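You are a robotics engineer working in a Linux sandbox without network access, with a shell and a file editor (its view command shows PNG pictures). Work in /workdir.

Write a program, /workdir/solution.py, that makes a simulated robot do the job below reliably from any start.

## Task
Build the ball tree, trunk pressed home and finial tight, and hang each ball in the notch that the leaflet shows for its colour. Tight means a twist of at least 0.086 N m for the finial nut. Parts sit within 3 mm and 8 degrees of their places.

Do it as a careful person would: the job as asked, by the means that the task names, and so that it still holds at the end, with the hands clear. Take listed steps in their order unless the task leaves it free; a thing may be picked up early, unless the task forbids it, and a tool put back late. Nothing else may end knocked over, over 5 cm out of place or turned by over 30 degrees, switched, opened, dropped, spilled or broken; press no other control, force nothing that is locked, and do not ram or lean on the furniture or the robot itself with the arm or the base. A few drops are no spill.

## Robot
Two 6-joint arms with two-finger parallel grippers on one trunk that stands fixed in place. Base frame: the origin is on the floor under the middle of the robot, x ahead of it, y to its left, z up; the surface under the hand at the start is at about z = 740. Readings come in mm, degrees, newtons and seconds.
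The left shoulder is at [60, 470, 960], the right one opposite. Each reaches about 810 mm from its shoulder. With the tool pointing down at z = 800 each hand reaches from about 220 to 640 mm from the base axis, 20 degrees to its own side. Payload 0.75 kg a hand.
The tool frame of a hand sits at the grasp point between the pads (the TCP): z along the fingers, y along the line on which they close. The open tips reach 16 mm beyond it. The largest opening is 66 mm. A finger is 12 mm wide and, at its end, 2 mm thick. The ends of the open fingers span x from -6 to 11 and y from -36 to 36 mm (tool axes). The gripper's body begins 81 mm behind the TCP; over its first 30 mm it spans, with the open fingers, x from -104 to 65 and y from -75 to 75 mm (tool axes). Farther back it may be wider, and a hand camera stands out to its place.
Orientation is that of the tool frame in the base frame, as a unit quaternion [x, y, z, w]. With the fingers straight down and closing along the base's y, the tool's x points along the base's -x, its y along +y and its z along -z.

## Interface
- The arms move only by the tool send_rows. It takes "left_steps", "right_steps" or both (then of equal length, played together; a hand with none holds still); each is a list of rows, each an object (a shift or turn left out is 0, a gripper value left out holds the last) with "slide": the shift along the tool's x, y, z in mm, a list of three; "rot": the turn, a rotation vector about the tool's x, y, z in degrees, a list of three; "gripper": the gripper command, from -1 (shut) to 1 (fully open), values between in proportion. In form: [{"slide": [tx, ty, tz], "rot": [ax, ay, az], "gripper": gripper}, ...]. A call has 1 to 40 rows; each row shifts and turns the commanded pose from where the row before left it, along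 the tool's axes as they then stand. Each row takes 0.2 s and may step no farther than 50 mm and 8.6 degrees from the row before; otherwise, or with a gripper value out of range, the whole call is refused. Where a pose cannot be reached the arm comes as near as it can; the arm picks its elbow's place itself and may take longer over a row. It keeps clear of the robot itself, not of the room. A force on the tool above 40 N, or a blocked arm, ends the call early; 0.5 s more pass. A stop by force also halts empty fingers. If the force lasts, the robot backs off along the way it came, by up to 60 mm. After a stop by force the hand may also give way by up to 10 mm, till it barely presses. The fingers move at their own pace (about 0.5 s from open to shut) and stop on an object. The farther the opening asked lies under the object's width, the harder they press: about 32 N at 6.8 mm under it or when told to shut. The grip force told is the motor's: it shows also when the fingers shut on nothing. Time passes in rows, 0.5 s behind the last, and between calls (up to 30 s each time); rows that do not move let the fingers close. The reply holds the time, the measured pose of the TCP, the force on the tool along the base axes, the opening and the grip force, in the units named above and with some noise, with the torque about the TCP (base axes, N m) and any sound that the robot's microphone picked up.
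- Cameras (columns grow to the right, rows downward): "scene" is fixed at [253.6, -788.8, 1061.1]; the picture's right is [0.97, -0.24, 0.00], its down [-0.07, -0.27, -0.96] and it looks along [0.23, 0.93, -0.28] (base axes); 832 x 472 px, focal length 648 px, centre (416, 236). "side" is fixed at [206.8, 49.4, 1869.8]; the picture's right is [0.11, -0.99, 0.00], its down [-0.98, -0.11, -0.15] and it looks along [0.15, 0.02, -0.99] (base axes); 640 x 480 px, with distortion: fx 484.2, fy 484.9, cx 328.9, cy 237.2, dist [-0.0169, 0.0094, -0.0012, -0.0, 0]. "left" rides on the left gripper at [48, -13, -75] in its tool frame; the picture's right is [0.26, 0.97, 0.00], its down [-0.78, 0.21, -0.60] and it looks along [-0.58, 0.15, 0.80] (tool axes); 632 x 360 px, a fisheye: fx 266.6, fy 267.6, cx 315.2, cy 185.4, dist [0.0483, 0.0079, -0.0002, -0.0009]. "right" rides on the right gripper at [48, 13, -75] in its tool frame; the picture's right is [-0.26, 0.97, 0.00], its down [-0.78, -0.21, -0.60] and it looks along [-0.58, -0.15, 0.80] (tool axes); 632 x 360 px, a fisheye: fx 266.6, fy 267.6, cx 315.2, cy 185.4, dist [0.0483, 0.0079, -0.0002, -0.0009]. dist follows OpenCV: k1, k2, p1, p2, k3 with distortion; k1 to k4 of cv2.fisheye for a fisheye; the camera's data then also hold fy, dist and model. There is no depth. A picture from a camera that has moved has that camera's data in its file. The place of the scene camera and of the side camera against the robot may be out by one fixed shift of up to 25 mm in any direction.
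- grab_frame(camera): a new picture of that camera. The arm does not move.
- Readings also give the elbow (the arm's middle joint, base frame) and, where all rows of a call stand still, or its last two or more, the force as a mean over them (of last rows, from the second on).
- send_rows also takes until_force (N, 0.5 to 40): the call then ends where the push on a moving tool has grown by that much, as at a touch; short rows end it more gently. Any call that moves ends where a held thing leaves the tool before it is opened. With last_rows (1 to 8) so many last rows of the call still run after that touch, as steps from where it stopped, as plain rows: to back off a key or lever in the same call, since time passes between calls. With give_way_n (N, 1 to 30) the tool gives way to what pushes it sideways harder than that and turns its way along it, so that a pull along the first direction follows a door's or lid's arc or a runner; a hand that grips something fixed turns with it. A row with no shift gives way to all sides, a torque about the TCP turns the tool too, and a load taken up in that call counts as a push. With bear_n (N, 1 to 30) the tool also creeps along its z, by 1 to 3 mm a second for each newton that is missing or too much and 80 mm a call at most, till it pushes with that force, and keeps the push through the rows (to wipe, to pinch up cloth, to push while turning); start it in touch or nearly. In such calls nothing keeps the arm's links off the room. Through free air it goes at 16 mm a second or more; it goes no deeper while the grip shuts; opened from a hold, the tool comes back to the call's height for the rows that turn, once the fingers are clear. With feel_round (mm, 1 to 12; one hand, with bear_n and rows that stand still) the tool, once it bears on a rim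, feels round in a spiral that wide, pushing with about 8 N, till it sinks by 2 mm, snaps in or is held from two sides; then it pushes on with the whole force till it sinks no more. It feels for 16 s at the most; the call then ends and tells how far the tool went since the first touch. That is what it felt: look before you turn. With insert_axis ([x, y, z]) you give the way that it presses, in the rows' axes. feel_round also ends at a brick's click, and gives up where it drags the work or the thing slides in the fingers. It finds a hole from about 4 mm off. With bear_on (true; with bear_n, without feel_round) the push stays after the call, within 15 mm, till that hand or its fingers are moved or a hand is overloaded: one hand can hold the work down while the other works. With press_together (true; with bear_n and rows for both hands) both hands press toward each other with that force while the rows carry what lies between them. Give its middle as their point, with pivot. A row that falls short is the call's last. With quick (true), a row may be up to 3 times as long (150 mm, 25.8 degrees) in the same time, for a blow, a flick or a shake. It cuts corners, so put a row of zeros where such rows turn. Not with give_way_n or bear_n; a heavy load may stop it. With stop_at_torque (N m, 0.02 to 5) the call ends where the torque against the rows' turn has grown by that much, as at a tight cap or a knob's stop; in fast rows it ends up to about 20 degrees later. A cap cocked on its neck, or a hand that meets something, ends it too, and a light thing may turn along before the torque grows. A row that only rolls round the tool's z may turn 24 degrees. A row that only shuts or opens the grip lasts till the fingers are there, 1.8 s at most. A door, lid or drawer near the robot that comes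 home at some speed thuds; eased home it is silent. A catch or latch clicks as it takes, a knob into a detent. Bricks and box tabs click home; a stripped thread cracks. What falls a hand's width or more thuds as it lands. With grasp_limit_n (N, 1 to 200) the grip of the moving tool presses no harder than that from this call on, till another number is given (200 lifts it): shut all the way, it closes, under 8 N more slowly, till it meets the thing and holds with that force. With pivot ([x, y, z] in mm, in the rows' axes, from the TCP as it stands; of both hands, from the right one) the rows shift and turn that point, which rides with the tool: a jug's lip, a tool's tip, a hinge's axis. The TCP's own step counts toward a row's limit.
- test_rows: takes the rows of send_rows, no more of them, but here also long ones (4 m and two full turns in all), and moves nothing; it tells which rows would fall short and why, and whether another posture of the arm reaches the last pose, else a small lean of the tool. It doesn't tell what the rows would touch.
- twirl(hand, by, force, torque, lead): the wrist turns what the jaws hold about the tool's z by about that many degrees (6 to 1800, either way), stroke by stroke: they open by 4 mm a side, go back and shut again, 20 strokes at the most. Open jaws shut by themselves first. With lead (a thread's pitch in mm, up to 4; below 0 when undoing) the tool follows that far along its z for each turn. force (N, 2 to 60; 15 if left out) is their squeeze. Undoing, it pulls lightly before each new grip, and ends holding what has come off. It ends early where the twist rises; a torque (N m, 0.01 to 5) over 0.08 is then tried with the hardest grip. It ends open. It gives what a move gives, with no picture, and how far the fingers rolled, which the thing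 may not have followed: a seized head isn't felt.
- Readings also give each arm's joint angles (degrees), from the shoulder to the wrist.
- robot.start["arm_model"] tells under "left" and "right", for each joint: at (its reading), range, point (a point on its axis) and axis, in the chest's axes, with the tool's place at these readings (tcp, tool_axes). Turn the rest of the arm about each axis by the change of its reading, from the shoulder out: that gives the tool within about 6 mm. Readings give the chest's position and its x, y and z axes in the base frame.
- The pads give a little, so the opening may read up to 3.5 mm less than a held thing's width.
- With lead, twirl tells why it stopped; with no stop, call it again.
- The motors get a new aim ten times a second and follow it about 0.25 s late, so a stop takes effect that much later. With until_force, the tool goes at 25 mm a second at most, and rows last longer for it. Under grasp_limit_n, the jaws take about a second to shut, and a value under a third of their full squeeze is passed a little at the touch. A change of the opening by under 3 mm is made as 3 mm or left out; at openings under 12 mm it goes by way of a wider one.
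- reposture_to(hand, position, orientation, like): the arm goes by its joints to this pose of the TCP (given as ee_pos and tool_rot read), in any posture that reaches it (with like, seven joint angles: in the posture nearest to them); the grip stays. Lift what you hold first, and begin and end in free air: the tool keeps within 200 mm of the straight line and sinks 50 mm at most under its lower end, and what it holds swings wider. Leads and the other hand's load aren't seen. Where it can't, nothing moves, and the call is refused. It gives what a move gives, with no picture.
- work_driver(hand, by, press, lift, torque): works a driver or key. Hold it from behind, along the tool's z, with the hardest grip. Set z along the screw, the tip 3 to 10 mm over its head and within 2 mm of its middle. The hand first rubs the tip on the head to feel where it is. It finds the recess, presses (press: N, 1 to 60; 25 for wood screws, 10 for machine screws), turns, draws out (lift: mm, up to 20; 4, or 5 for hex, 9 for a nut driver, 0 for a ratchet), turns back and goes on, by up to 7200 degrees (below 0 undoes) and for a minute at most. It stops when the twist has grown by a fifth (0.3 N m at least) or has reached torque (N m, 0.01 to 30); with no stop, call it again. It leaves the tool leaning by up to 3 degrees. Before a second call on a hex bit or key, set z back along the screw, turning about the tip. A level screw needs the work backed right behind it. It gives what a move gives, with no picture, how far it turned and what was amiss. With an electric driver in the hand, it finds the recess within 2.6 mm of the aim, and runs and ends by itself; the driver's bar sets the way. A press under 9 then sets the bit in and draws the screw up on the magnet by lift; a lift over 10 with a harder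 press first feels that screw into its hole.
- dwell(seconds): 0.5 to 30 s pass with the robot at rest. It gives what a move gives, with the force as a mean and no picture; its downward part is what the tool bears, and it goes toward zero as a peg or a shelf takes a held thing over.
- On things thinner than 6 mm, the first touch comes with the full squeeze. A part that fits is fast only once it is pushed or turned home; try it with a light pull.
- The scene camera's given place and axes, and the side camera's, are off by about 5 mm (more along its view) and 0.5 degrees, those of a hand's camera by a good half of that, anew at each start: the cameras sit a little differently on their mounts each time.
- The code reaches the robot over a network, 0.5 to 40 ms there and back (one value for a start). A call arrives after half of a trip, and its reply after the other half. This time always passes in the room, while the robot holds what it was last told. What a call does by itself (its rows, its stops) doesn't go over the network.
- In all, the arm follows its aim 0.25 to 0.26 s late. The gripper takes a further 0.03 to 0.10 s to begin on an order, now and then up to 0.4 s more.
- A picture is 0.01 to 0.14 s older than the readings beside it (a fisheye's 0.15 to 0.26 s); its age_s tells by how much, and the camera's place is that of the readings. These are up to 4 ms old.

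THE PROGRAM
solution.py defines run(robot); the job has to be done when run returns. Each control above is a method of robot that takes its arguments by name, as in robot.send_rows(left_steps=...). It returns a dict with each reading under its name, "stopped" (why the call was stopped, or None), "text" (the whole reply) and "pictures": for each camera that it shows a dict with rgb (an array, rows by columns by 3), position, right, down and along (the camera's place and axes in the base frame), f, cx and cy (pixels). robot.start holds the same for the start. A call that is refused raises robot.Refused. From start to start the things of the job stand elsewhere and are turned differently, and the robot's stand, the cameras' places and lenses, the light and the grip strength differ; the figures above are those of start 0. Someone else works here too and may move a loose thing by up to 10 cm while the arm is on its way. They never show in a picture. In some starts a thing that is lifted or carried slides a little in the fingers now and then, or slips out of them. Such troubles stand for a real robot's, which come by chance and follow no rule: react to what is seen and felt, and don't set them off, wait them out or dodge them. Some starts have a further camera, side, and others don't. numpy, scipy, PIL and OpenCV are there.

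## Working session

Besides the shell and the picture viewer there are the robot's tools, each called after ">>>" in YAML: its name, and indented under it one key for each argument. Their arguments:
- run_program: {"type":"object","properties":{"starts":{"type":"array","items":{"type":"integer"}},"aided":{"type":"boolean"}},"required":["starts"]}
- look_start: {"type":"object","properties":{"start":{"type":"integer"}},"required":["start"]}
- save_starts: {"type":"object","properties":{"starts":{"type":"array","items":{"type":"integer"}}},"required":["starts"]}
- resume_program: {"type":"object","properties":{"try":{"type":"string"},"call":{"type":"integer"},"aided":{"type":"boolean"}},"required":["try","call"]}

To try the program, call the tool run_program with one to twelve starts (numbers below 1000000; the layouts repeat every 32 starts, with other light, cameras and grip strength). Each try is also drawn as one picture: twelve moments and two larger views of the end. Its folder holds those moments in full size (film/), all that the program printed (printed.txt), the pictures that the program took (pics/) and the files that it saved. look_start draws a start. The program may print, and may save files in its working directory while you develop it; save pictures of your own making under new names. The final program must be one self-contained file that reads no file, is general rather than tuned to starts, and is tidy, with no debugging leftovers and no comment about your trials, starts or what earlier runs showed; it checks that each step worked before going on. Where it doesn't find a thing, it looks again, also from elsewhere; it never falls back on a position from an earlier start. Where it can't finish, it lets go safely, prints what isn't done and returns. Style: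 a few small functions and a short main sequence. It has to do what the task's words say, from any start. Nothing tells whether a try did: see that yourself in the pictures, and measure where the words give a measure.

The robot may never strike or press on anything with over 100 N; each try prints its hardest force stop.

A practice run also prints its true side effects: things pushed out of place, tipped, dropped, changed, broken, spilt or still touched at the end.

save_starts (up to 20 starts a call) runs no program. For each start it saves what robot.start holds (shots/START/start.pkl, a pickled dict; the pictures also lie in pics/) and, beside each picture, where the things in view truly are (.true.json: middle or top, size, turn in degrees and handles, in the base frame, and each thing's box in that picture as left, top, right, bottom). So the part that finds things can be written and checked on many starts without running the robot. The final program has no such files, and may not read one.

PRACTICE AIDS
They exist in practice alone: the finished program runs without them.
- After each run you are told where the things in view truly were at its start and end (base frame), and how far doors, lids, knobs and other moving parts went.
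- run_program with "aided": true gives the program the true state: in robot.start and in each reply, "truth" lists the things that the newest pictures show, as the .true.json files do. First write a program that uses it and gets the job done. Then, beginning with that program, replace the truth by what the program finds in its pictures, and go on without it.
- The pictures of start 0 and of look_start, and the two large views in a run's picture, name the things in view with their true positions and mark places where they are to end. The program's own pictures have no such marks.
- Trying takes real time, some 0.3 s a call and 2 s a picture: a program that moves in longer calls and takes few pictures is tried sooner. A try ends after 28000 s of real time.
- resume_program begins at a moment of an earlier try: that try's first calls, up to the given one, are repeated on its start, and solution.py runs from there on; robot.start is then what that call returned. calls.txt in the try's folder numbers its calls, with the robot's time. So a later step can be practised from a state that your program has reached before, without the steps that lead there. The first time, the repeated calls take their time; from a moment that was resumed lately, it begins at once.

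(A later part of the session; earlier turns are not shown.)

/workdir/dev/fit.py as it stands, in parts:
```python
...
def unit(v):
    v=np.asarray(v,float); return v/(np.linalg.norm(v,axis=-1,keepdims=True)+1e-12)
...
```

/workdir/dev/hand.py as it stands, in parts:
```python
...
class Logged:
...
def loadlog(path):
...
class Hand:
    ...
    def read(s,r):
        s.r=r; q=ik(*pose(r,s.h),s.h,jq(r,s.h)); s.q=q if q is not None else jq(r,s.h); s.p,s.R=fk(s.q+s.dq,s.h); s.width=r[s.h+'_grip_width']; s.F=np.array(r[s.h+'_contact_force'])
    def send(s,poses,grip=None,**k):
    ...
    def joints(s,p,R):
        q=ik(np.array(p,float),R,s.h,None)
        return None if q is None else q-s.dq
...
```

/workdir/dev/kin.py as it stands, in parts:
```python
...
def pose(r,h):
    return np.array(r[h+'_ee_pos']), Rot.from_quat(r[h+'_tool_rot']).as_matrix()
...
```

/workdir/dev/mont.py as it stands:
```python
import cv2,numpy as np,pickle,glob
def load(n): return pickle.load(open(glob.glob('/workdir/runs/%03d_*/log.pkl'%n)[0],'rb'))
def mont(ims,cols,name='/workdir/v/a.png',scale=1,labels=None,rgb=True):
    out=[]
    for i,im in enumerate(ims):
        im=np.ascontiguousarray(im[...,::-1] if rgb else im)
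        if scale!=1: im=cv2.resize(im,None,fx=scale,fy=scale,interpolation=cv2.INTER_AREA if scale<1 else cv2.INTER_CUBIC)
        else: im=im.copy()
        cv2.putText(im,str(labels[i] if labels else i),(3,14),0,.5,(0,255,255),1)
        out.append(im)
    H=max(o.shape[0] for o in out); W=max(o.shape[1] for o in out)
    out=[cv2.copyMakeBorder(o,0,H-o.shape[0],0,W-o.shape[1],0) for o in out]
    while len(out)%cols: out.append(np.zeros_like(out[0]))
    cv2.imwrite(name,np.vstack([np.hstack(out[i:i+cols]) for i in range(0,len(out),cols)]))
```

View /workdir/v/a.png

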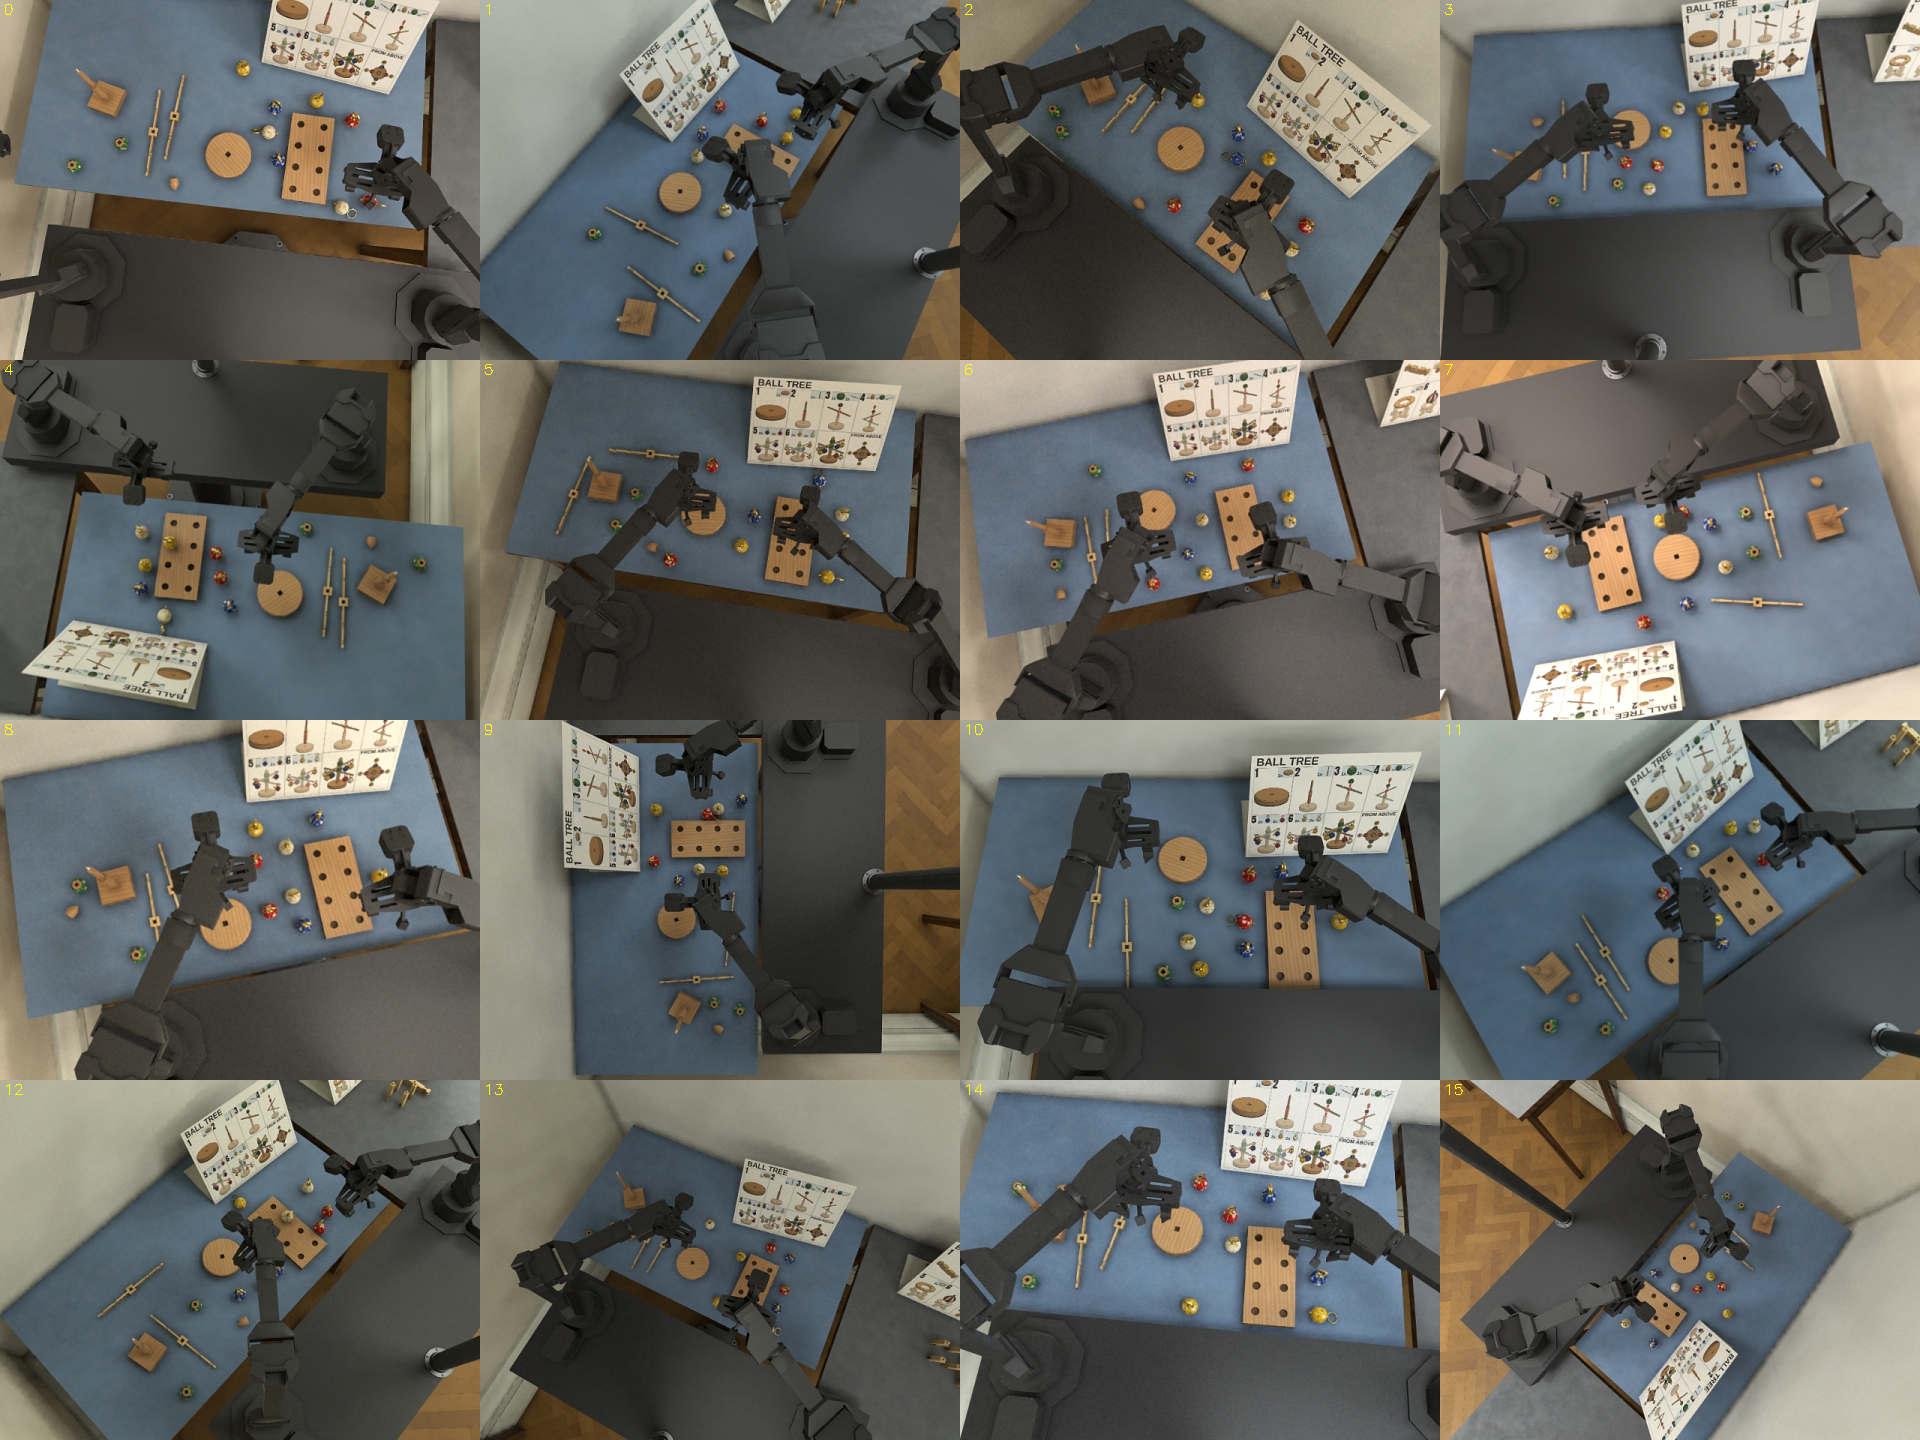

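View /workdir/v/b.png

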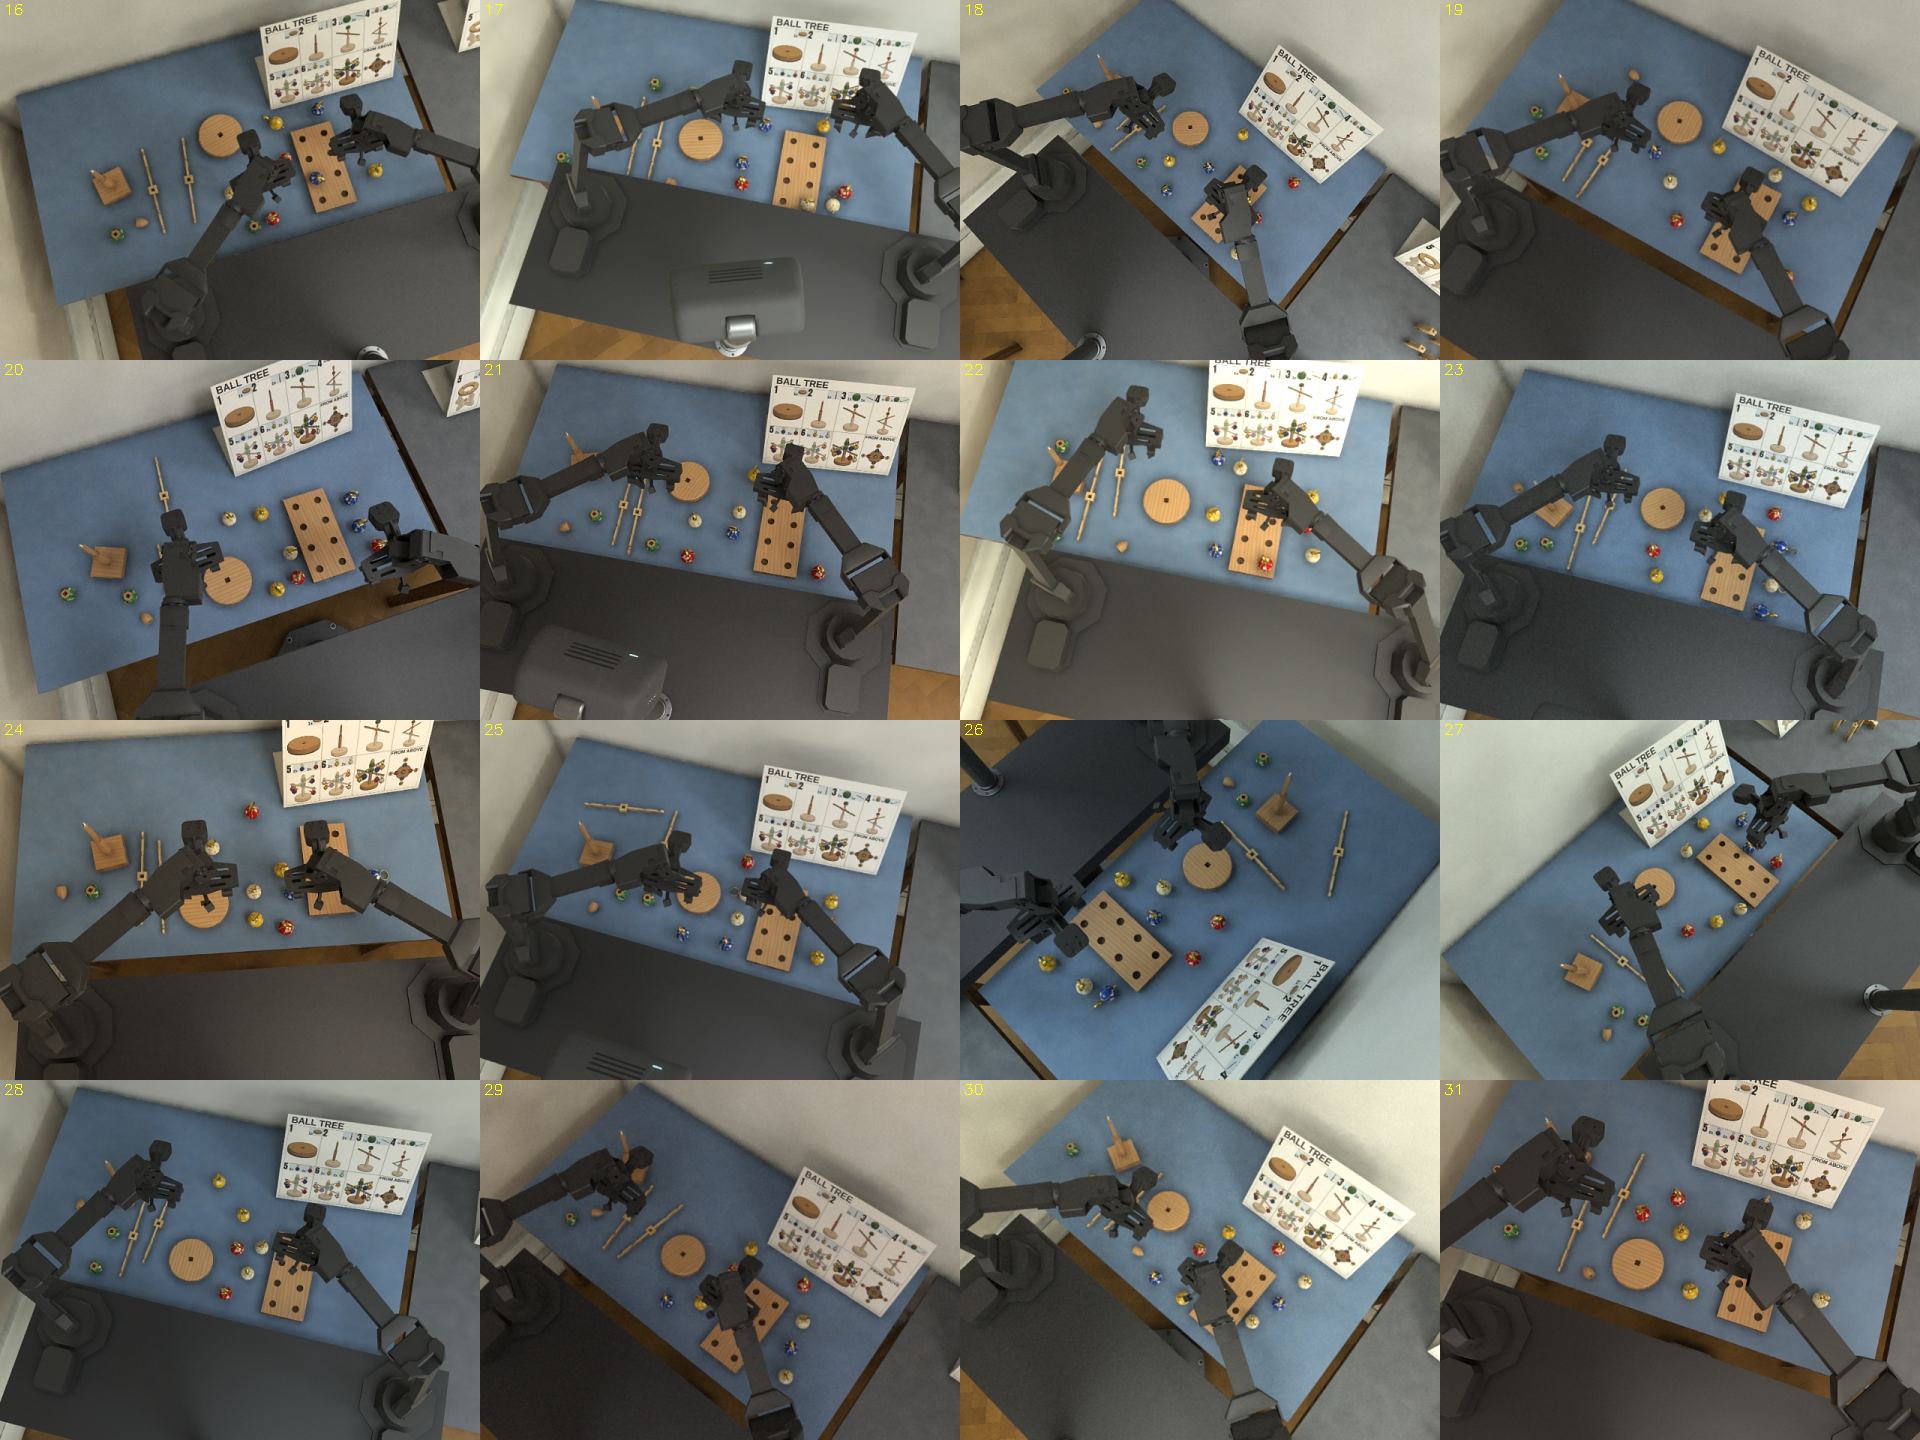

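```bash
cd /workdir; python - <<'E'
import sys,json,pickle; sys.path.insert(0,'dev')
from mont import *
ref=cv2.imread('shots/10/pics/000_side.png')
ref=cv2.imread('shots/28/pics/000_side.png')
# leaflet corners in start 28 side view
src=np.float32([[384,45],[576,70],[556,180],[369,155]]); dst=np.float32([[0,0],[800,0],[800,560],[0,560]])
H0=cv2.getPerspectiveTransform(src,dst); T=cv2.warpPerspective(ref,H0,(800,560),flags=cv2.INTER_CUBIC)
sift=cv2.SIFT_create(contrastThreshold=.02)
up=lambda im:cv2.resize(im,None,fx=3,fy=3,interpolation=cv2.INTER_CUBIC)
kt,dt=sift.detectAndCompute(T,None)
out=[];lab=[]
for s in range(32):
    best=None
    for c in ('side','scene'):
        im=up(cv2.imread('shots/%d/pics/000_%s.png'%(s,c))); k,d=sift.detectAndCompute(im,None)
        m=[a for a,b in cv2.BFMatcher().knnMatch(dt,d,k=2) if a.distance<.8*b.distance]
        if len(m)<8: continue
        H,inl=cv2.findHomography(np.float32([k[a.trainIdx].pt for a in m]),np.float32([kt[a.queryIdx].pt for a in m]),cv2.RANSAC,5)
        if H is not None and (best is None or inl.sum()>best[0]): best=(inl.sum(),cv2.warpPerspective(im,H,(800,560),flags=cv2.INTER_CUBIC),c)
    out.append(best[1][310:560,:600]); lab.append('%d %d'%(s,best[0]))
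mont(out,4,scale=.8,rgb=False,labels=lab)
E
```

```text
(no output)
```

View /workdir/v/a.png

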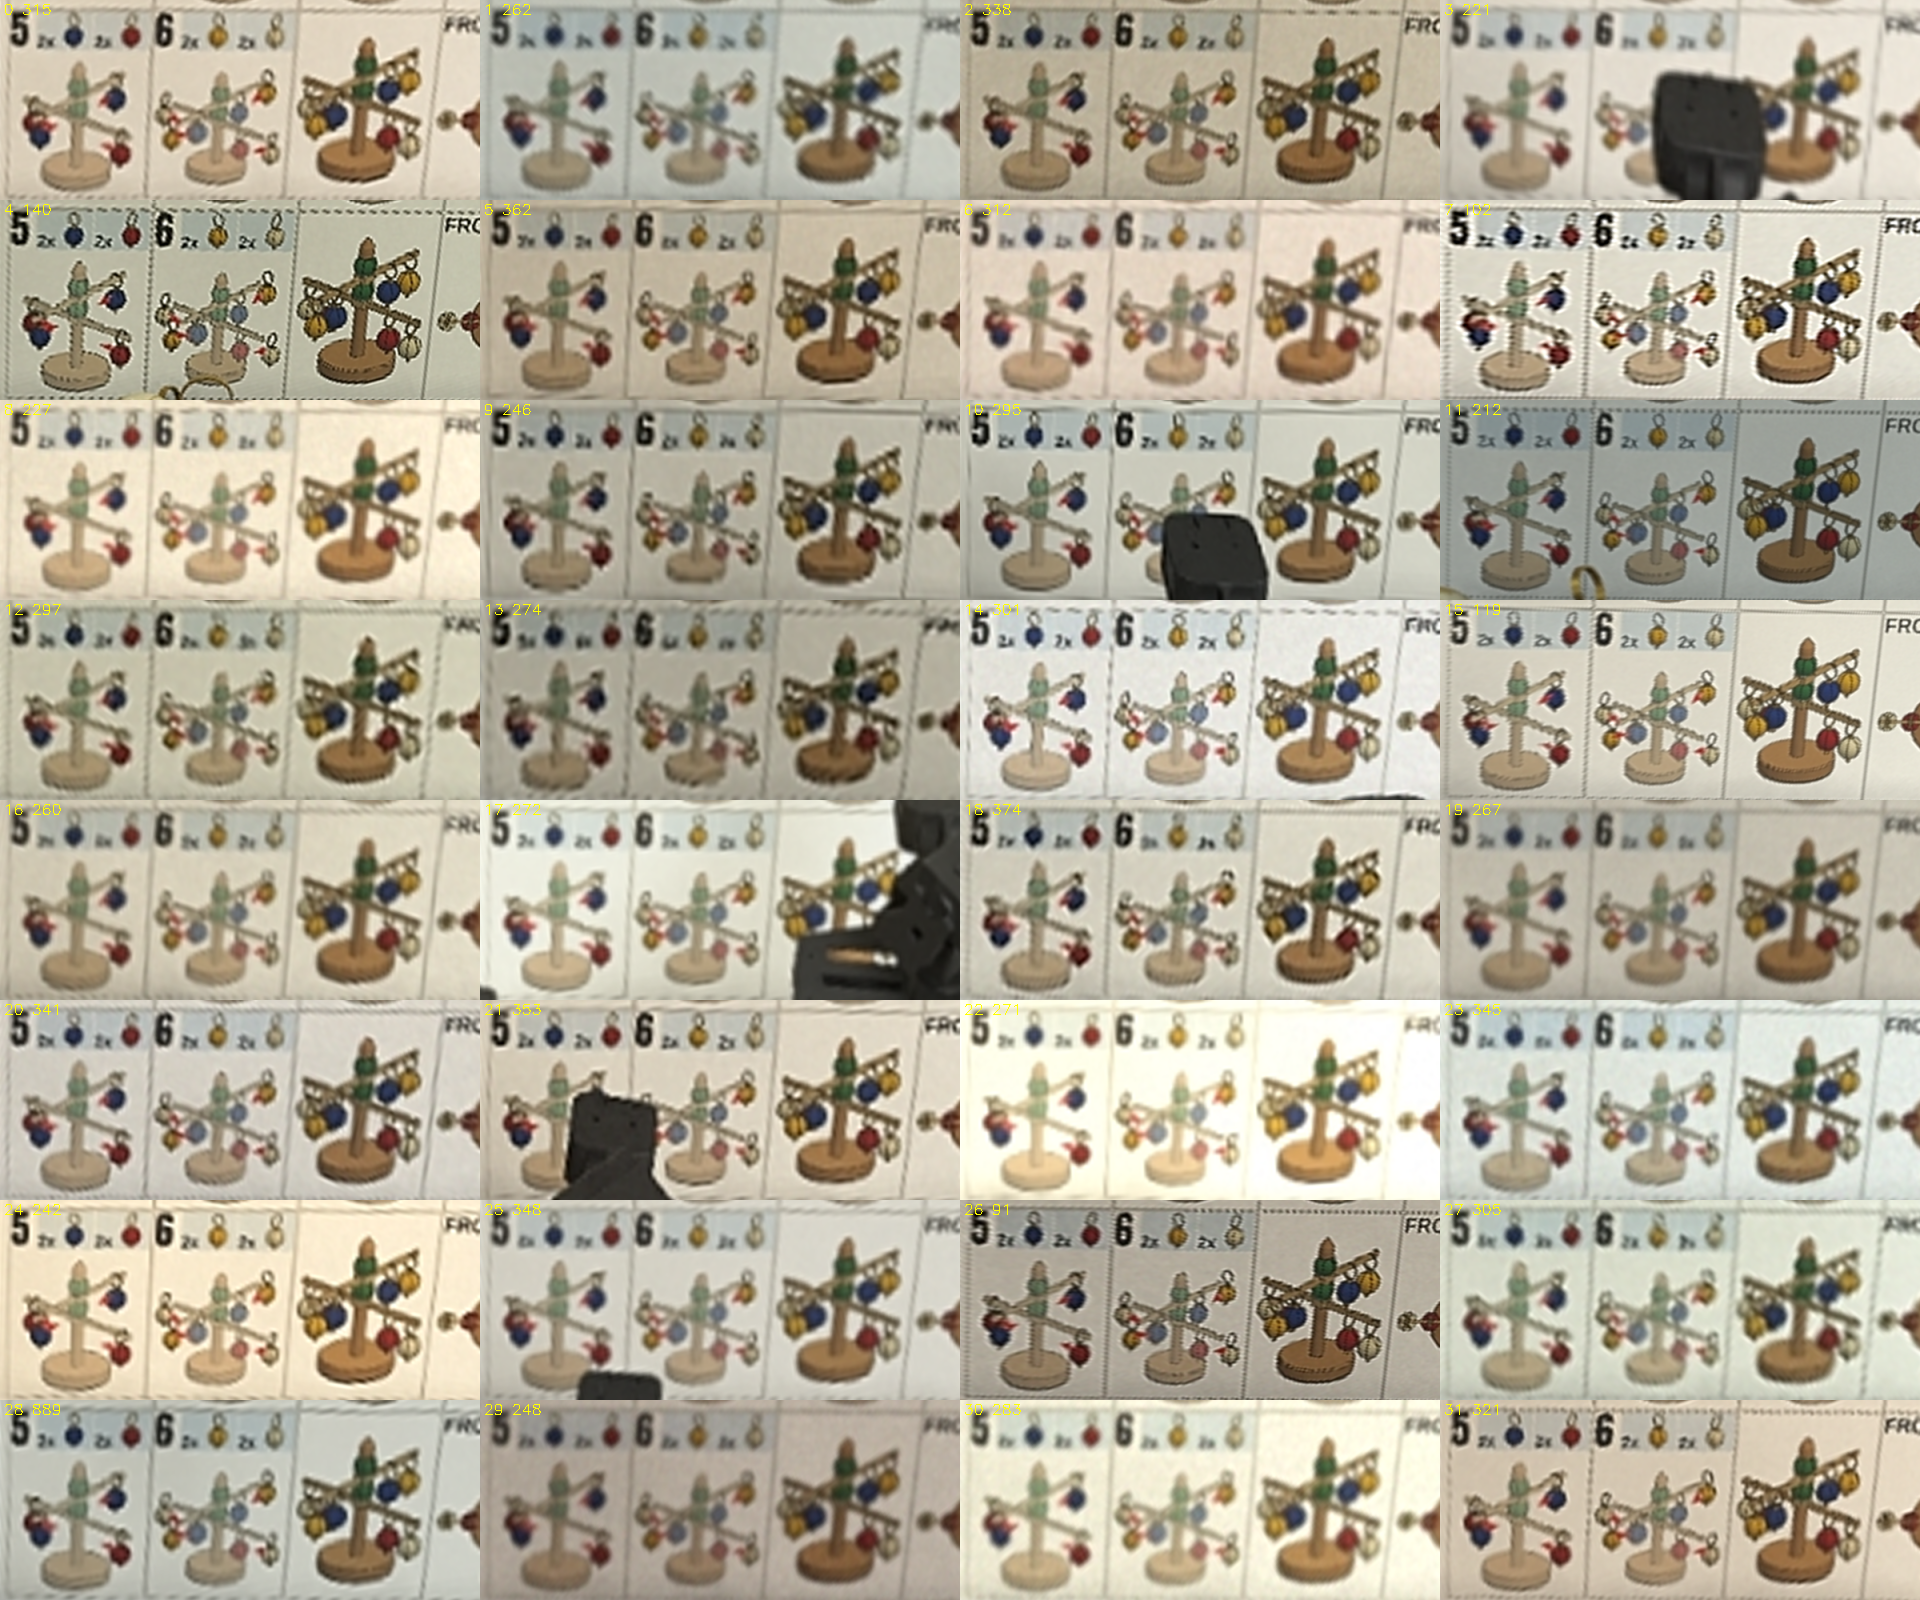

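```bash
cd /workdir; cat > dev/mo.py <<'E'
from hand import *
np.set_printoptions(suppress=True,precision=2,linewidth=200)
def ease(n):
    t=np.arange(1,n+1)/n
    return 1-(1-t)**2*(1+2*t) if n>2 else t
class Hand(Hand):
    def __init__(s,robot,h):
        super().__init__(robot,h); s.band=np.array([.35,.6,.35,.2,.17,.3]); s.hist=[]
    def track(s,Q,grip=None,relax=True,hold=1,**k):
        q=q0=s.q; way=np.zeros(6); out=[]; Q=np.array(Q)
        for i,t in enumerate(Q):
            d=Q[min(i+2,len(Q)-1)]-q; way=np.where(abs(d)>.02,np.sign(d),way)
            if i==0: out.append(q+s.lag+.8*way*s.band)
            q=t; out.append(t+s.lag+way*s.band)
        out+=[out[-1]]*hold
        if relax: out.append(q+s.lag+.3*way*s.band)
        ok=s.send([fk(o,s.h) for o in out],grip,**k); s.err=s.q-q
        s.hist.append((q0,q,s.q,s.lag.copy(),way,s.band.copy(),len(Q)))
        if ok: s.lag-=np.clip(s.err,-2,2)*.8
        return ok
    def line(s,p,R,step=25,**k):
        p=np.array(p,float); v=vr(R@s.R.T); L=max(np.linalg.norm(p-s.p)/step,np.linalg.norm(v)/5); n=int(L+3*min(L,1)**.3)+1
        Q=[s.joints(s.p+(p-s.p)*t,rv(v*t)@s.R) for t in ease(n)]
        return s.track(Q,**k)
    def swing(s,p,R,**k):
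        q=s.joints(p,R)
        if q is None: print('unreach',p); return False
        n=int(max(abs(q-s.q)/[3,3,3,5,5,5]))+3
        return s.track([s.q+(q-s.q)*t for t in ease(n)],**k)
E
cat > solution.py <<'E'
import sys; sys.path.insert(0,'/workdir/dev')
from mo import *
def run(robot):
    robot=Logged(robot)
    H={h:Hand(robot,h) for h in SH}; h='left'; x=H[h]
    H['right'].swing([300,-450,1050],ori(0))
    rng=np.random.default_rng(0); f=open('out.txt','w')
    for i in range(6):
        az=rng.uniform(-50,10); p=SH[h]+Rz(az)@[rng.uniform(300,500),0,rng.uniform(0,50)+40]; R=ori(az,rng.uniform(0,20),rng.uniform(-60,60))
        for d in (None,30,3,1,10):
            if d: p=p+unit(rng.normal(size=3))*d
            e=[]
            for j in range(4):
                (x.swing if d is None and j==0 else x.line)(p,R,hold=1+i%2); e.append(np.linalg.norm(x.p-p))
                if e[-1]<.3: break
            print(i,d,np.array(e),file=f)
        p=x.p; x.read(robot.dwell(seconds=5)); print('creep',x.p-p,file=f)
    pickle.dump(x.hist,open('hist.pk','wb'))
E
```

```text
(no output)
```

>>> run_program:
  starts: [1]
  aided: true

```text
start 1: the program ran to its end; ended at 262 s after 127 calls; force stops 0; side effects: none; picture: runs/009_start1/film.png
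truly, at the start (base frame, mm): tree base middle [543.0, 203.0, 754.0], turned -151.0 degrees; notched arm middle [586.0, 363.0, 747.0], turned 7.0 degrees; green bead middle [693.0, 468.0, 756.0], turned 36.0 degrees; red ball middle [454.0, -176.0, 782.0], turned -27.0 degrees; red ball middle [615.0, -146.0, 782.0], turned -141.0 degrees; cream ball middle [566.0, 69.0, 782.0], turned -8.0 degrees; cream ball middle [381.0, 175.0, 782.0], turned -77.0 degrees; notched arm middle [400.0, 492.0, 747.0], turned 179.0 degrees; green bead middle [346.0, 370.0, 756.0], turned -121.0 degrees; blue ball middle [296.0, -21.0, 791.0], turned 2.0 degrees; blue ball middle [601.0, -14.0, 782.0], turned -62.0 degrees; yellow ball middle [365.0, -287.0, 756.0], turned -91.0 degrees; yellow ball middle [344.0, -183.0, 762.0], turned 89.0 degrees; tree trunk middle [419.0, 583.0, 856.0], turned -66.0 degrees; finial nut middle [295.0, 285.0, 753.0], turned -21.0 degrees; ball board middle [399.0, -54.0, 750.0], turned -88.0 degrees
truly, at the end (base frame, mm): tree base middle [543.0, 203.0, 754.0], turned -151.0 degrees; notched arm middle [586.0, 363.0, 747.0], turned 7.0 degrees; green bead middle [693.0, 468.0, 756.0], turned 36.0 degrees; red ball middle [454.0, -176.0, 782.0], turned -27.0 degrees; red ball middle [615.0, -146.0, 782.0], turned -141.0 degrees; cream ball middle [566.0, 69.0, 782.0], turned -8.0 degrees; cream ball middle [381.0, 175.0, 782.0], turned -77.0 degrees; notched arm middle [400.0, 492.0, 747.0], turned 179.0 degrees; green bead middle [346.0, 370.0, 756.0], turned -121.0 degrees; blue ball middle [296.0, -21.0, 791.0], turned 2.0 degrees; blue ball middle [601.0, -14.0, 782.0], turned -62.0 degrees; yellow ball middle [365.0, -287.0, 756.0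], turned -91.0 degrees; yellow ball middle [344.0, -183.0, 762.0], turned 89.0 degrees; tree trunk middle [419.0, 583.0, 856.0], turned -66.0 degrees; finial nut middle [295.0, 285.0, 753.0], turned -21.0 degrees; trunk block middle [419.0, 583.0, 753.0], turned -66.0 degrees
```

```bash
cd /workdir; cat runs/009*/out.txt; python - <<'E'
import pickle,numpy as np,glob
np.set_printoptions(suppress=True,precision=2,linewidth=200)
H=pickle.load(open(glob.glob('runs/009*/hist.pk')[0],'rb'))
for q0,t,q,lag,way,band,n in H[20:48]: print(n,t-q0,q-t,lag)
E
```

```text
0 None [3.19 1.77 1.59 1.56]
0 30 [0.96 0.97 0.31 0.61]
0 3 [1.04 1.06 0.76 0.48]
0 1 [1.09 0.61 1.16 0.84]
0 10 [1.35 0.8  0.62 0.91]
creep [0.4 0.1 0.4]
1 None [1.31 1.17 0.5  1.01]
1 30 [1.93 1.01 0.7  1.59]
1 3 [1.61 1.12 0.9  0.32]
1 1 [0.68 1.45 1.69 1.88]
1 10 [1.26 0.95 0.9  1.06]
creep [-0.2  0.3  0.5]
2 None [1.64 1.55 1.95 2.32]
2 30 [0.88 0.55 0.43 2.62]
2 3 [2.45 1.79 1.95 1.2 ]
2 1 [1.24 1.27 1.35 0.84]
2 10 [2.52 2.5  1.86 0.98]
creep [0.4 0.6 0.8]
3 None [0.79 1.4  1.81 0.95]
3 30 [3.75 0.44 1.56 1.45]
3 3 [1.51 0.65 0.88 0.98]
3 1 [1.62 0.93 1.47 2.34]
3 10 [2.85 2.45 1.97 1.11]
creep [-0.4 -0.  -0.3]
4 None [3.12 2.5  2.46 2.59]
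4 30 [3.93 2.89 1.78 1.81]
4 3 [3.48 2.24 2.07 2.13]
4 1 [2.31 2.04 1.66 0.59]
4 10 [2.36 2.58 2.33 2.44]
creep [-0.2 -0.5  0.4]
5 None [5.92 1.47 2.02 1.47]
5 30 [2.73 3.06 4.   1.94]
5 3 [2.18 1.83 3.18 2.53]
5 1 [2.08 3.39 2.47 2.26]
5 10 [1.98 1.71 2.   1.96]
creep [0.  0.  0.3]
20 [ -8.14   1.81  -3.34   0.2    1.26 -85.14] [-0.17  0.4  -0.37  0.44  0.26 -0.42] [-0.41  0.01 -0.59  0.91  0.35 -0.67]
2 [ 0.17 -0.4   0.37 -0.44 -0.26  0.42] [-0.01 -0.29  0.22 -0.09 -0.09 -0.08] [-0.27 -0.32 -0.3   0.56  0.15 -0.34]
2 [ 0.01  0.29 -0.22  0.09  0.09  0.08] [ 0.06 -0.09  0.17 -0.16 -0.15  0.36] [-0.27 -0.09 -0.48  0.64  0.22 -0.27]
2 [-0.06  0.09 -0.17  0.16  0.15 -0.36] [-0.04  0.26 -0.17  0.28  0.25 -0.28] [-0.31 -0.01 -0.62  0.76  0.34 -0.56]
5 [ 0.63 -4.2   0.36 -0.29  3.52  0.86] [ 0.19 -0.22 -0.11 -0.4  -0.    0.25] [-0.28 -0.22 -0.48  0.54  0.14 -0.34]
2 [-0.19  0.22  0.11  0.4   0.   -0.25] [ 0.01  0.07  0.03  0.2  -0.09 -0.09] [-0.43 -0.04 -0.39  0.86  0.14 -0.54]
2 [-0.01 -0.07 -0.03 -0.2   0.09  0.09] [-0.01 -0.   -0.02 -0.1  -0.14  0.02] [-0.44 -0.1  -0.41  0.69  0.21 -0.47]
2 [ 0.01  0.    0.02  0.1   0.14 -0.02] [ 0.08 -0.02 -0.09  0.24  0.29 -0.27] [-0.43 -0.1  -0.4   0.77  0.32 -0.49]
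2 [-0.37  0.2   0.34 -0.24 -0.71 -0.02] [-0.21  0.12 -0.09 -0.05 -0.04 -0.18] [-0.49 -0.08 -0.33  0.58  0.09 -0.27]
2 [ 0.21 -0.12  0.09  0.05  0.04  0.18] [ 0.08 -0.23  0.08 -0.1  -0.01  0.26] [-0.32 -0.18 -0.26  0.62  0.12 -0.13]
2 [-0.08  0.23 -0.08  0.1   0.01 -0.26] [ 0.08  0.12  0.03 -0.12 -0.05  0.12] [-0.38  0.   -0.32  0.7   0.13 -0.33]
2 [-0.08 -0.12 -0.03  0.12  0.05 -0.12] [ 0.08 -0.02  0.02 -0.06  0.    0.01] [-0.45 -0.09 -0.34  0.79  0.18 -0.43]
2 [-0.07 -0.05  0.23  0.06 -0.18  0.01] [ 0.1  -0.11  0.01 -0.1  -0.06  0.13] [-0.52 -0.07 -0.36  0.84  0.18 -0.43]
2 [-0.1   0.11 -0.01  0.1   0.06 -0.13] [-0.25  0.02  0.09  0.38  0.29 -0.36] [-0.59  0.02 -0.36  0.91  0.22 -0.54]
2 [ 0.25 -0.02 -0.09 -0.38 -0.29  0.36] [-0.09  0.04 -0.05 -0.13 -0.31 -0.05] [-0.39  0.   -0.44  0.61 -0.01 -0.25]
2 [ 0.09 -0.04  0.05  0.13  0.31  0.05] [ 0.06 -0.12  0.16  0.18  0.23  0.08] [-0.32 -0.03 -0.39  0.72  0.24 -0.21]
3 [-0.67 -0.46 -1.24 -0.17  1.42 -0.68] [-0.13 -0.01 -0.03 -0.09 -0.12  0.26] [-0.37  0.06 -0.52  0.57  0.06 -0.27]
2 [ 0.13  0.01  0.03  0.09  0.12 -0.26] [ 0.19 -0.04  0.12 -0.09 -0.24 -0.13] [-0.26  0.07 -0.5   0.65  0.15 -0.48]
2 [-0.19  0.04 -0.12  0.09  0.24  0.13] [-0.24  0.15 -0.01  0.34  0.09 -0.09] [-0.41  0.1  -0.59  0.72  0.34 -0.37]
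2 [ 0.24 -0.15  0.01 -0.34 -0.09  0.09] [-0.01  0.11 -0.05 -0.15 -0.12  0.02] [-0.22 -0.02 -0.58  0.46  0.27 -0.3 ]
22 [ -0.69  -6.04  13.28   0.15 -24.39  97.41] [-0.03 -0.12 -0.18 -0.07  0.33 -0.01] [-0.21 -0.1  -0.54  0.58  0.36 -0.32]
2 [ 0.03  0.12  0.18  0.07 -0.33  0.01] [ 0.14  0.21 -0.02  0.04  0.03  0.28] [-0.19 -0.01 -0.4   0.64  0.1  -0.31]
2 [-0.14 -0.21  0.02 -0.04 -0.03 -0.28] [-0.09 -0.09  0.02 -0.32 -0.32 -0.01] [-0.29 -0.18 -0.38  0.61  0.07 -0.54]
2 [ 0.09  0.09 -0.02  0.32  0.32  0.01] [ 0.06  0.2  -0.01  0.12  0.5   0.02] [-0.22 -0.1  -0.39  0.86  0.33 -0.53]
5 [-1.61  3.45 -7.37  0.4   3.24 -1.71] [-0.05  0.02  0.01  0.28  0.16 -0.37] [-0.27 -0.26 -0.38  0.77 -0.08 -0.55]
2 [ 0.05 -0.02 -0.01 -0.28 -0.16  0.37] [-0.04 -0.05  0.08  0.02 -0.26 -0.24] [-0.23 -0.28 -0.39  0.55 -0.2  -0.25]
2 [ 0.04  0.05 -0.08 -0.02  0.26  0.24] [ 0.01  0.07 -0.05 -0.12  0.13  0.46] [-0.2  -0.24 -0.46  0.53  0.01 -0.06]
2 [-0.01 -0.07  0.05  0.12 -0.13 -0.46] [ 0.01 -0.21 -0.09  0.09 -0.33  0.12] [-0.21 -0.29 -0.41  0.63 -0.09 -0.43]
```

```bash
cd /workdir; cat > dev/b1.py <<'E'
from mo import *
from scipy.optimize import least_squares
def cmds(L,h):
    p,R=pose(L[0][2],h); q=ik(p,R,h,jq(L[0][2],h)); out=[]; t=0; ql=q
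    for n,k,r in L[1:]:
        if 'time' not in r: continue
        Q=[]
        for row in k.get(h+'_steps',[]):
            p=p+R@np.array(row.get('slide',[0,0,0])); R=R@rv(row.get('rot',[0,0,0])); ql=ik(p,R,h,ql); Q.append(ql)
        out.append((np.array(Q).reshape(-1,6),r['time']-t,ik(*pose(r,h),h,jq(r,h)),jq(r,h))); t=r['time']
    return q,out
if __name__=='__main__':
    L=loadlog(9); q0,C=cmds(L,'left')
    print(L[5][2]['text'])
    for i in range(22,34):
        Q,dt,q,qj=C[i]; print(len(Q),'%.2f'%dt,q-qj)
        if len(Q) and len(Q)<7: print(Q-C[i-1][2]); print('  ->',q-C[i-1][2])
E
cd dev; python b1.py
```

```text
time: 15.2
left_ee_pos: [405.8, 397.1, 1000.8]
left_tool_rot: [0.417, 0.909, -0.002, -0.002]
left_contact_force: [-1.0, -0.5, 0.1]
left_torque: [0.0, -0.04, 0.01]
left_grip_width: 66.0
left_grasp_force: 0.0
left_joint angles: [11.8, 0.1, 0.0, 101.3, 0.2, 78.9, -37.6]
left_elbow: [118.9, 457.9, 1260.2]
right_ee_pos: [298.5, -450.7, 1047.9]
right_tool_rot: [-0.002, 1.0, 0.01, 0.0]
right_contact_force: [1.4, 0.6, 1.7]
right_torque: [-0.06, 0.03, 0.01]
right_grip_width: 66.0
right_grasp_force: 0.0
right_joint angles: [3.6, -22.7, 0.0, 115.0, 1.2, 87.6, 3.3]
right_elbow: [-0.9, -474.1, 1260.0]
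left joints allow a turn about the tool's z of: [130.0, -210.0]
chest position: [0.0, 0.0, 959.8]
chest axes: [[1.0, 0.0, 0.0], [0.0, 1.0, 0.0], [0.0, 0.0, 1.0]]
24 5.40 [ 0.02 -0.02 -0.13  0.04  0.08 -0.11]
6 1.90 [-0.02 -0.01 -0.05  0.11  0.03 -0.16]
[[ 0.01 -0.8  -0.02  0.4   0.01 -0.1 ]
 [ 0.16 -1.12  0.23  0.14 -0.15  0.17]
 [ 0.25 -1.32  0.41 -0.08 -0.28  0.38]
 [ 0.25 -1.32  0.41 -0.08 -0.28  0.38]
 [ 0.25 -1.32  0.41 -0.08 -0.28  0.38]
 [ 0.   -0.9   0.17  0.06 -0.16  0.17]]
  -> [ 0.16 -0.69  0.58 -0.53 -0.35  0.34]
6 1.80 [ 0.04 -0.02  0.01  0.04 -0.02 -0.13]
[[-0.27  0.39 -0.76  0.8   0.36 -0.03]
 [-0.26  0.66 -0.93  0.88  0.44  0.06]
 [-0.26  0.8  -1.04  0.93  0.48  0.1 ]
 [-0.26  0.8  -1.04  0.93  0.48  0.1 ]
 [-0.26  0.8  -1.04  0.93  0.48  0.1 ]
 [-0.26  0.38 -0.8   0.79  0.36 -0.11]]
  -> [ 0.06  0.19 -0.04 -0.06 -0.05  0.43]
6 1.70 [-0.06  0.04 -0.04  0.08  0.07 -0.06]
[[-0.59  0.47 -0.9   0.92  0.47 -0.8 ]
 [-0.69  0.63 -1.05  1.04  0.58 -1.04]
 [-0.72  0.68 -1.14  1.12  0.65 -1.22]
 [-0.72  0.68 -1.14  1.12  0.65 -1.22]
 [-0.72  0.68 -1.14  1.12  0.65 -1.22]
 [-0.47  0.26 -0.9   0.98  0.53 -1.01]]
  -> [-0.1   0.35 -0.35  0.44  0.39 -0.63]
9 2.40 [-0.04  0.01 -0.09 -0.    0.08  0.04]
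6 1.70 [-0.02  0.01  0.04  0.09 -0.    0.01]
[[-0.71  0.44 -0.11  1.02  0.14 -0.78]
 [-0.87  0.67  0.01  1.25  0.14 -0.96]
 [-0.97  0.78  0.07  1.45  0.14 -1.08]
 [-0.97  0.78  0.07  1.45  0.14 -1.08]
 [-0.97  0.78  0.07  1.45  0.14 -1.08]
 [-0.72  0.36 -0.18  1.31  0.14 -0.87]]
  -> [-0.18  0.3   0.14  0.6  -0.09 -0.33]
6 1.80 [-0.04 -0.07 -0.    0.1  -0.05 -0.18]
[[-0.44 -0.58 -0.69  0.53  0.35 -0.23]
 [-0.44 -0.74 -0.78  0.39  0.42 -0.13]
 [-0.45 -0.78 -0.79  0.29  0.47 -0.08]
 [-0.45 -0.78 -0.79  0.29  0.47 -0.08]
 [-0.45 -0.78 -0.79  0.29  0.47 -0.08]
 [-0.45 -0.36 -0.55  0.43  0.35 -0.29]]
  -> [-0.02 -0.08 -0.05 -0.3  -0.05  0.11]
6 1.70 [ 0.05  0.01 -0.07 -0.06  0.07 -0.07]
[[-0.43 -0.1  -0.4   0.93  0.46 -0.73]
 [-0.42 -0.1  -0.39  1.02  0.56 -0.8 ]
 [-0.41 -0.1  -0.38  1.07  0.63 -0.81]
 [-0.41 -0.1  -0.38  1.07  0.63 -0.81]
 [-0.41 -0.1  -0.38  1.07  0.63 -0.81]
 [-0.41 -0.1  -0.38  0.93  0.52 -0.6 ]]
  -> [ 0.09 -0.02 -0.07  0.34  0.43 -0.29]
6 1.80 [-0.03 -0.07 -0.02  0.14  0.03 -0.17]
[[-0.77  0.4  -0.05  0.42 -0.04 -0.51]
 [-1.02  0.62  0.19  0.26 -0.43 -0.58]
 [-1.21  0.72  0.36  0.14 -0.79 -0.59]
 [-1.21  0.72  0.36  0.14 -0.79 -0.59]
 [-1.21  0.72  0.36  0.14 -0.79 -0.59]
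 [-0.96  0.3   0.12  0.28 -0.67 -0.38]]
  -> [-0.58  0.32  0.25 -0.29 -0.75 -0.2 ]
6 1.70 [-0.04 -0.02 -0.06  0.1  -0.05 -0.04]
[[-0.04 -0.66  0.02  0.78  0.26  0.11]
 [ 0.14 -0.84  0.14  0.85  0.31  0.26]
 [ 0.25 -0.9   0.18  0.88  0.33  0.35]
 [ 0.25 -0.9   0.18  0.88  0.33  0.35]
 [ 0.25 -0.9   0.18  0.88  0.33  0.35]
 [ 0.   -0.48 -0.06  0.74  0.21  0.14]]
  -> [ 0.29 -0.35  0.17 -0.04  0.03  0.44]
6 1.80 [-0.04  0.03 -0.11 -0.02  0.11 -0.17]
[[-0.66  0.48 -0.6   0.86  0.13 -0.57]
 [-0.77  0.72 -0.71  0.95  0.14 -0.76]
 [-0.81  0.83 -0.75  1.    0.15 -0.89]
 [-0.81  0.83 -0.75  1.    0.15 -0.89]
 [-0.81  0.83 -0.75  1.    0.15 -0.89]
 [-0.57  0.41 -0.51  0.86  0.15 -0.68]]
  -> [ 0.    0.35 -0.05 -0.02 -0.04 -0.13]
6 1.70 [-0.04 -0.02 -0.02  0.04  0.06 -0.19]
[[-0.73 -0.57 -0.62  0.95  0.31 -0.67]
 [-0.84 -0.75 -0.7   1.05  0.37 -0.79]
 [-0.88 -0.81 -0.72  1.11  0.4  -0.85]
 [-0.88 -0.81 -0.72  1.11  0.4  -0.85]
 [-0.88 -0.81 -0.72  1.11  0.4  -0.85]
 [-0.64 -0.39 -0.47  0.97  0.28 -0.64]]
  -> [-0.   -0.15 -0.01  0.06  0.05 -0.12]
```

```bash
cd /workdir; cat > dev/b2.py <<'E'
from b1 import *
L=loadlog(9); q0,C=cmds(L,'left')
dt=.02; cs=[]; idx=[]; c=q0
for Q,T,q,qj in C:
    n=int(round(T/dt)); t=np.arange(1,n+1)*dt
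    if len(Q):
        A=np.vstack([c,Q]); tt=np.arange(len(A))*.2; seg=np.stack([np.interp(t-.15,tt,A[:,j]) for j in range(6)],1); c=Q[-1]
    else: seg=np.tile(c,(n,1))
    cs.append(seg); idx.append(sum(map(len,cs))-1)
cs=np.vstack(cs); Y=np.array([c[2] for c in C]); YJ=np.array([c[3] for c in C])
r=np.radians(cs); G=np.stack([np.sin(r[:,1]),np.sin(r[:,1]+r[:,2]),np.ones(len(r))],1)
def sim(P,j):
    # P: (N,k)
    b,t1,t2,ps=abs(P[:,0]),abs(P[:,1])+.02,abs(P[:,2])+.02,P[:,3]; q=np.full(len(P),q0[j]); o=G@P[:,4:7].T; out=np.zeros((len(cs),len(P)))
    for i in range(len(cs)):
        e=cs[i,j]+o[i]-q; f=np.clip(e,-b,b); q=q+dt*((e-f)/t1+f/t2); out[i]=q+ps*(cs[i,j]+o[i]-q)
    return out[idx].T
for j in range(6):
    x=np.array([.3,.1,20,0.,0,0,0]); y=(Y[:,j]+YJ[:,j])/2; lam=.1
    for it in range(14):
        P=np.vstack([x,x+np.eye(7)*.01]); S=sim(P,j)[:,3:]; J=(S[1:]-S[0]).T/.01; e=y[3:]-S[0]; J[:,2]*=x[2]; d=np.linalg.solve(J.T@J+lam*np.eye(7),J.T@e); d[2]=x[2]*(np.exp(np.clip(d[2],-1,1))-1); x+=d*.7
    print(j,x,'rms %.3f'%e.std(),'dif rms %.3f'%(np.diff(e).std()/1.41), 'noise %.3f'%((Y-YJ)[:,j].std()))
E
cd dev; python b2.py
```

```text
0 [ 0.4   0.1  39.45  0.27 -0.58  1.15 -0.86] rms 0.131 dif rms 0.081 noise 0.044
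1 [ 0.58 -0.04 19.98  0.4   0.22  0.95 -0.73] rms 0.209 dif rms 0.139 noise 0.047
2 [ 0.46  0.01  3.77 -0.4  -0.3   1.77 -1.42] rms 0.154 dif rms 0.100 noise 0.056
3 [ 0.32  0.26 19.93  0.99  0.89 -1.87  1.18] rms 0.241 dif rms 0.147 noise 0.072
4 [ 0.05  0.65 18.42  1.1   0.27 -0.89  0.77] rms 0.148 dif rms 0.119 noise 0.062
5 [ 0.23  0.14 10.34 -0.45 -0.79 -0.01  0.47] rms 0.222 dif rms 0.162 noise 0.077
```

```bash
cd /workdir; cat > solution.py <<'E'
import sys; sys.path.insert(0,'/workdir/dev')
from mo import *
def run(robot):
    robot=Logged(robot)
    H={h:Hand(robot,h) for h in SH}; h='left'; x=H[h]
    H['right'].swing([300,-450,1050],ori(0))
    x.swing([480,350,1000],ori(-15,10,20)); q0=ik(*x.cmd,h); S=np.array([1,1.3,-1,1,1,1])
    seq=[0]*4+list(np.arange(1,13)*.1)+[1.2]*3+list(1.2-np.arange(1,25)*.1)+[-1.2]*3+list(-1.2+np.arange(1,19)*.1)+[.3,0,-.3,0,.3,.6,.3,0,-.3,.6,-.3,.6,0,0,0]
    f=open('out.txt','w')
    for s in seq:
        x.send([fk(q0+S*s,h)]); print('%.1f'%s,(x.q-q0)/S,(jq(x.r,h)-q0)/S,x.F,file=f)
E
```

```text
(no output)
```

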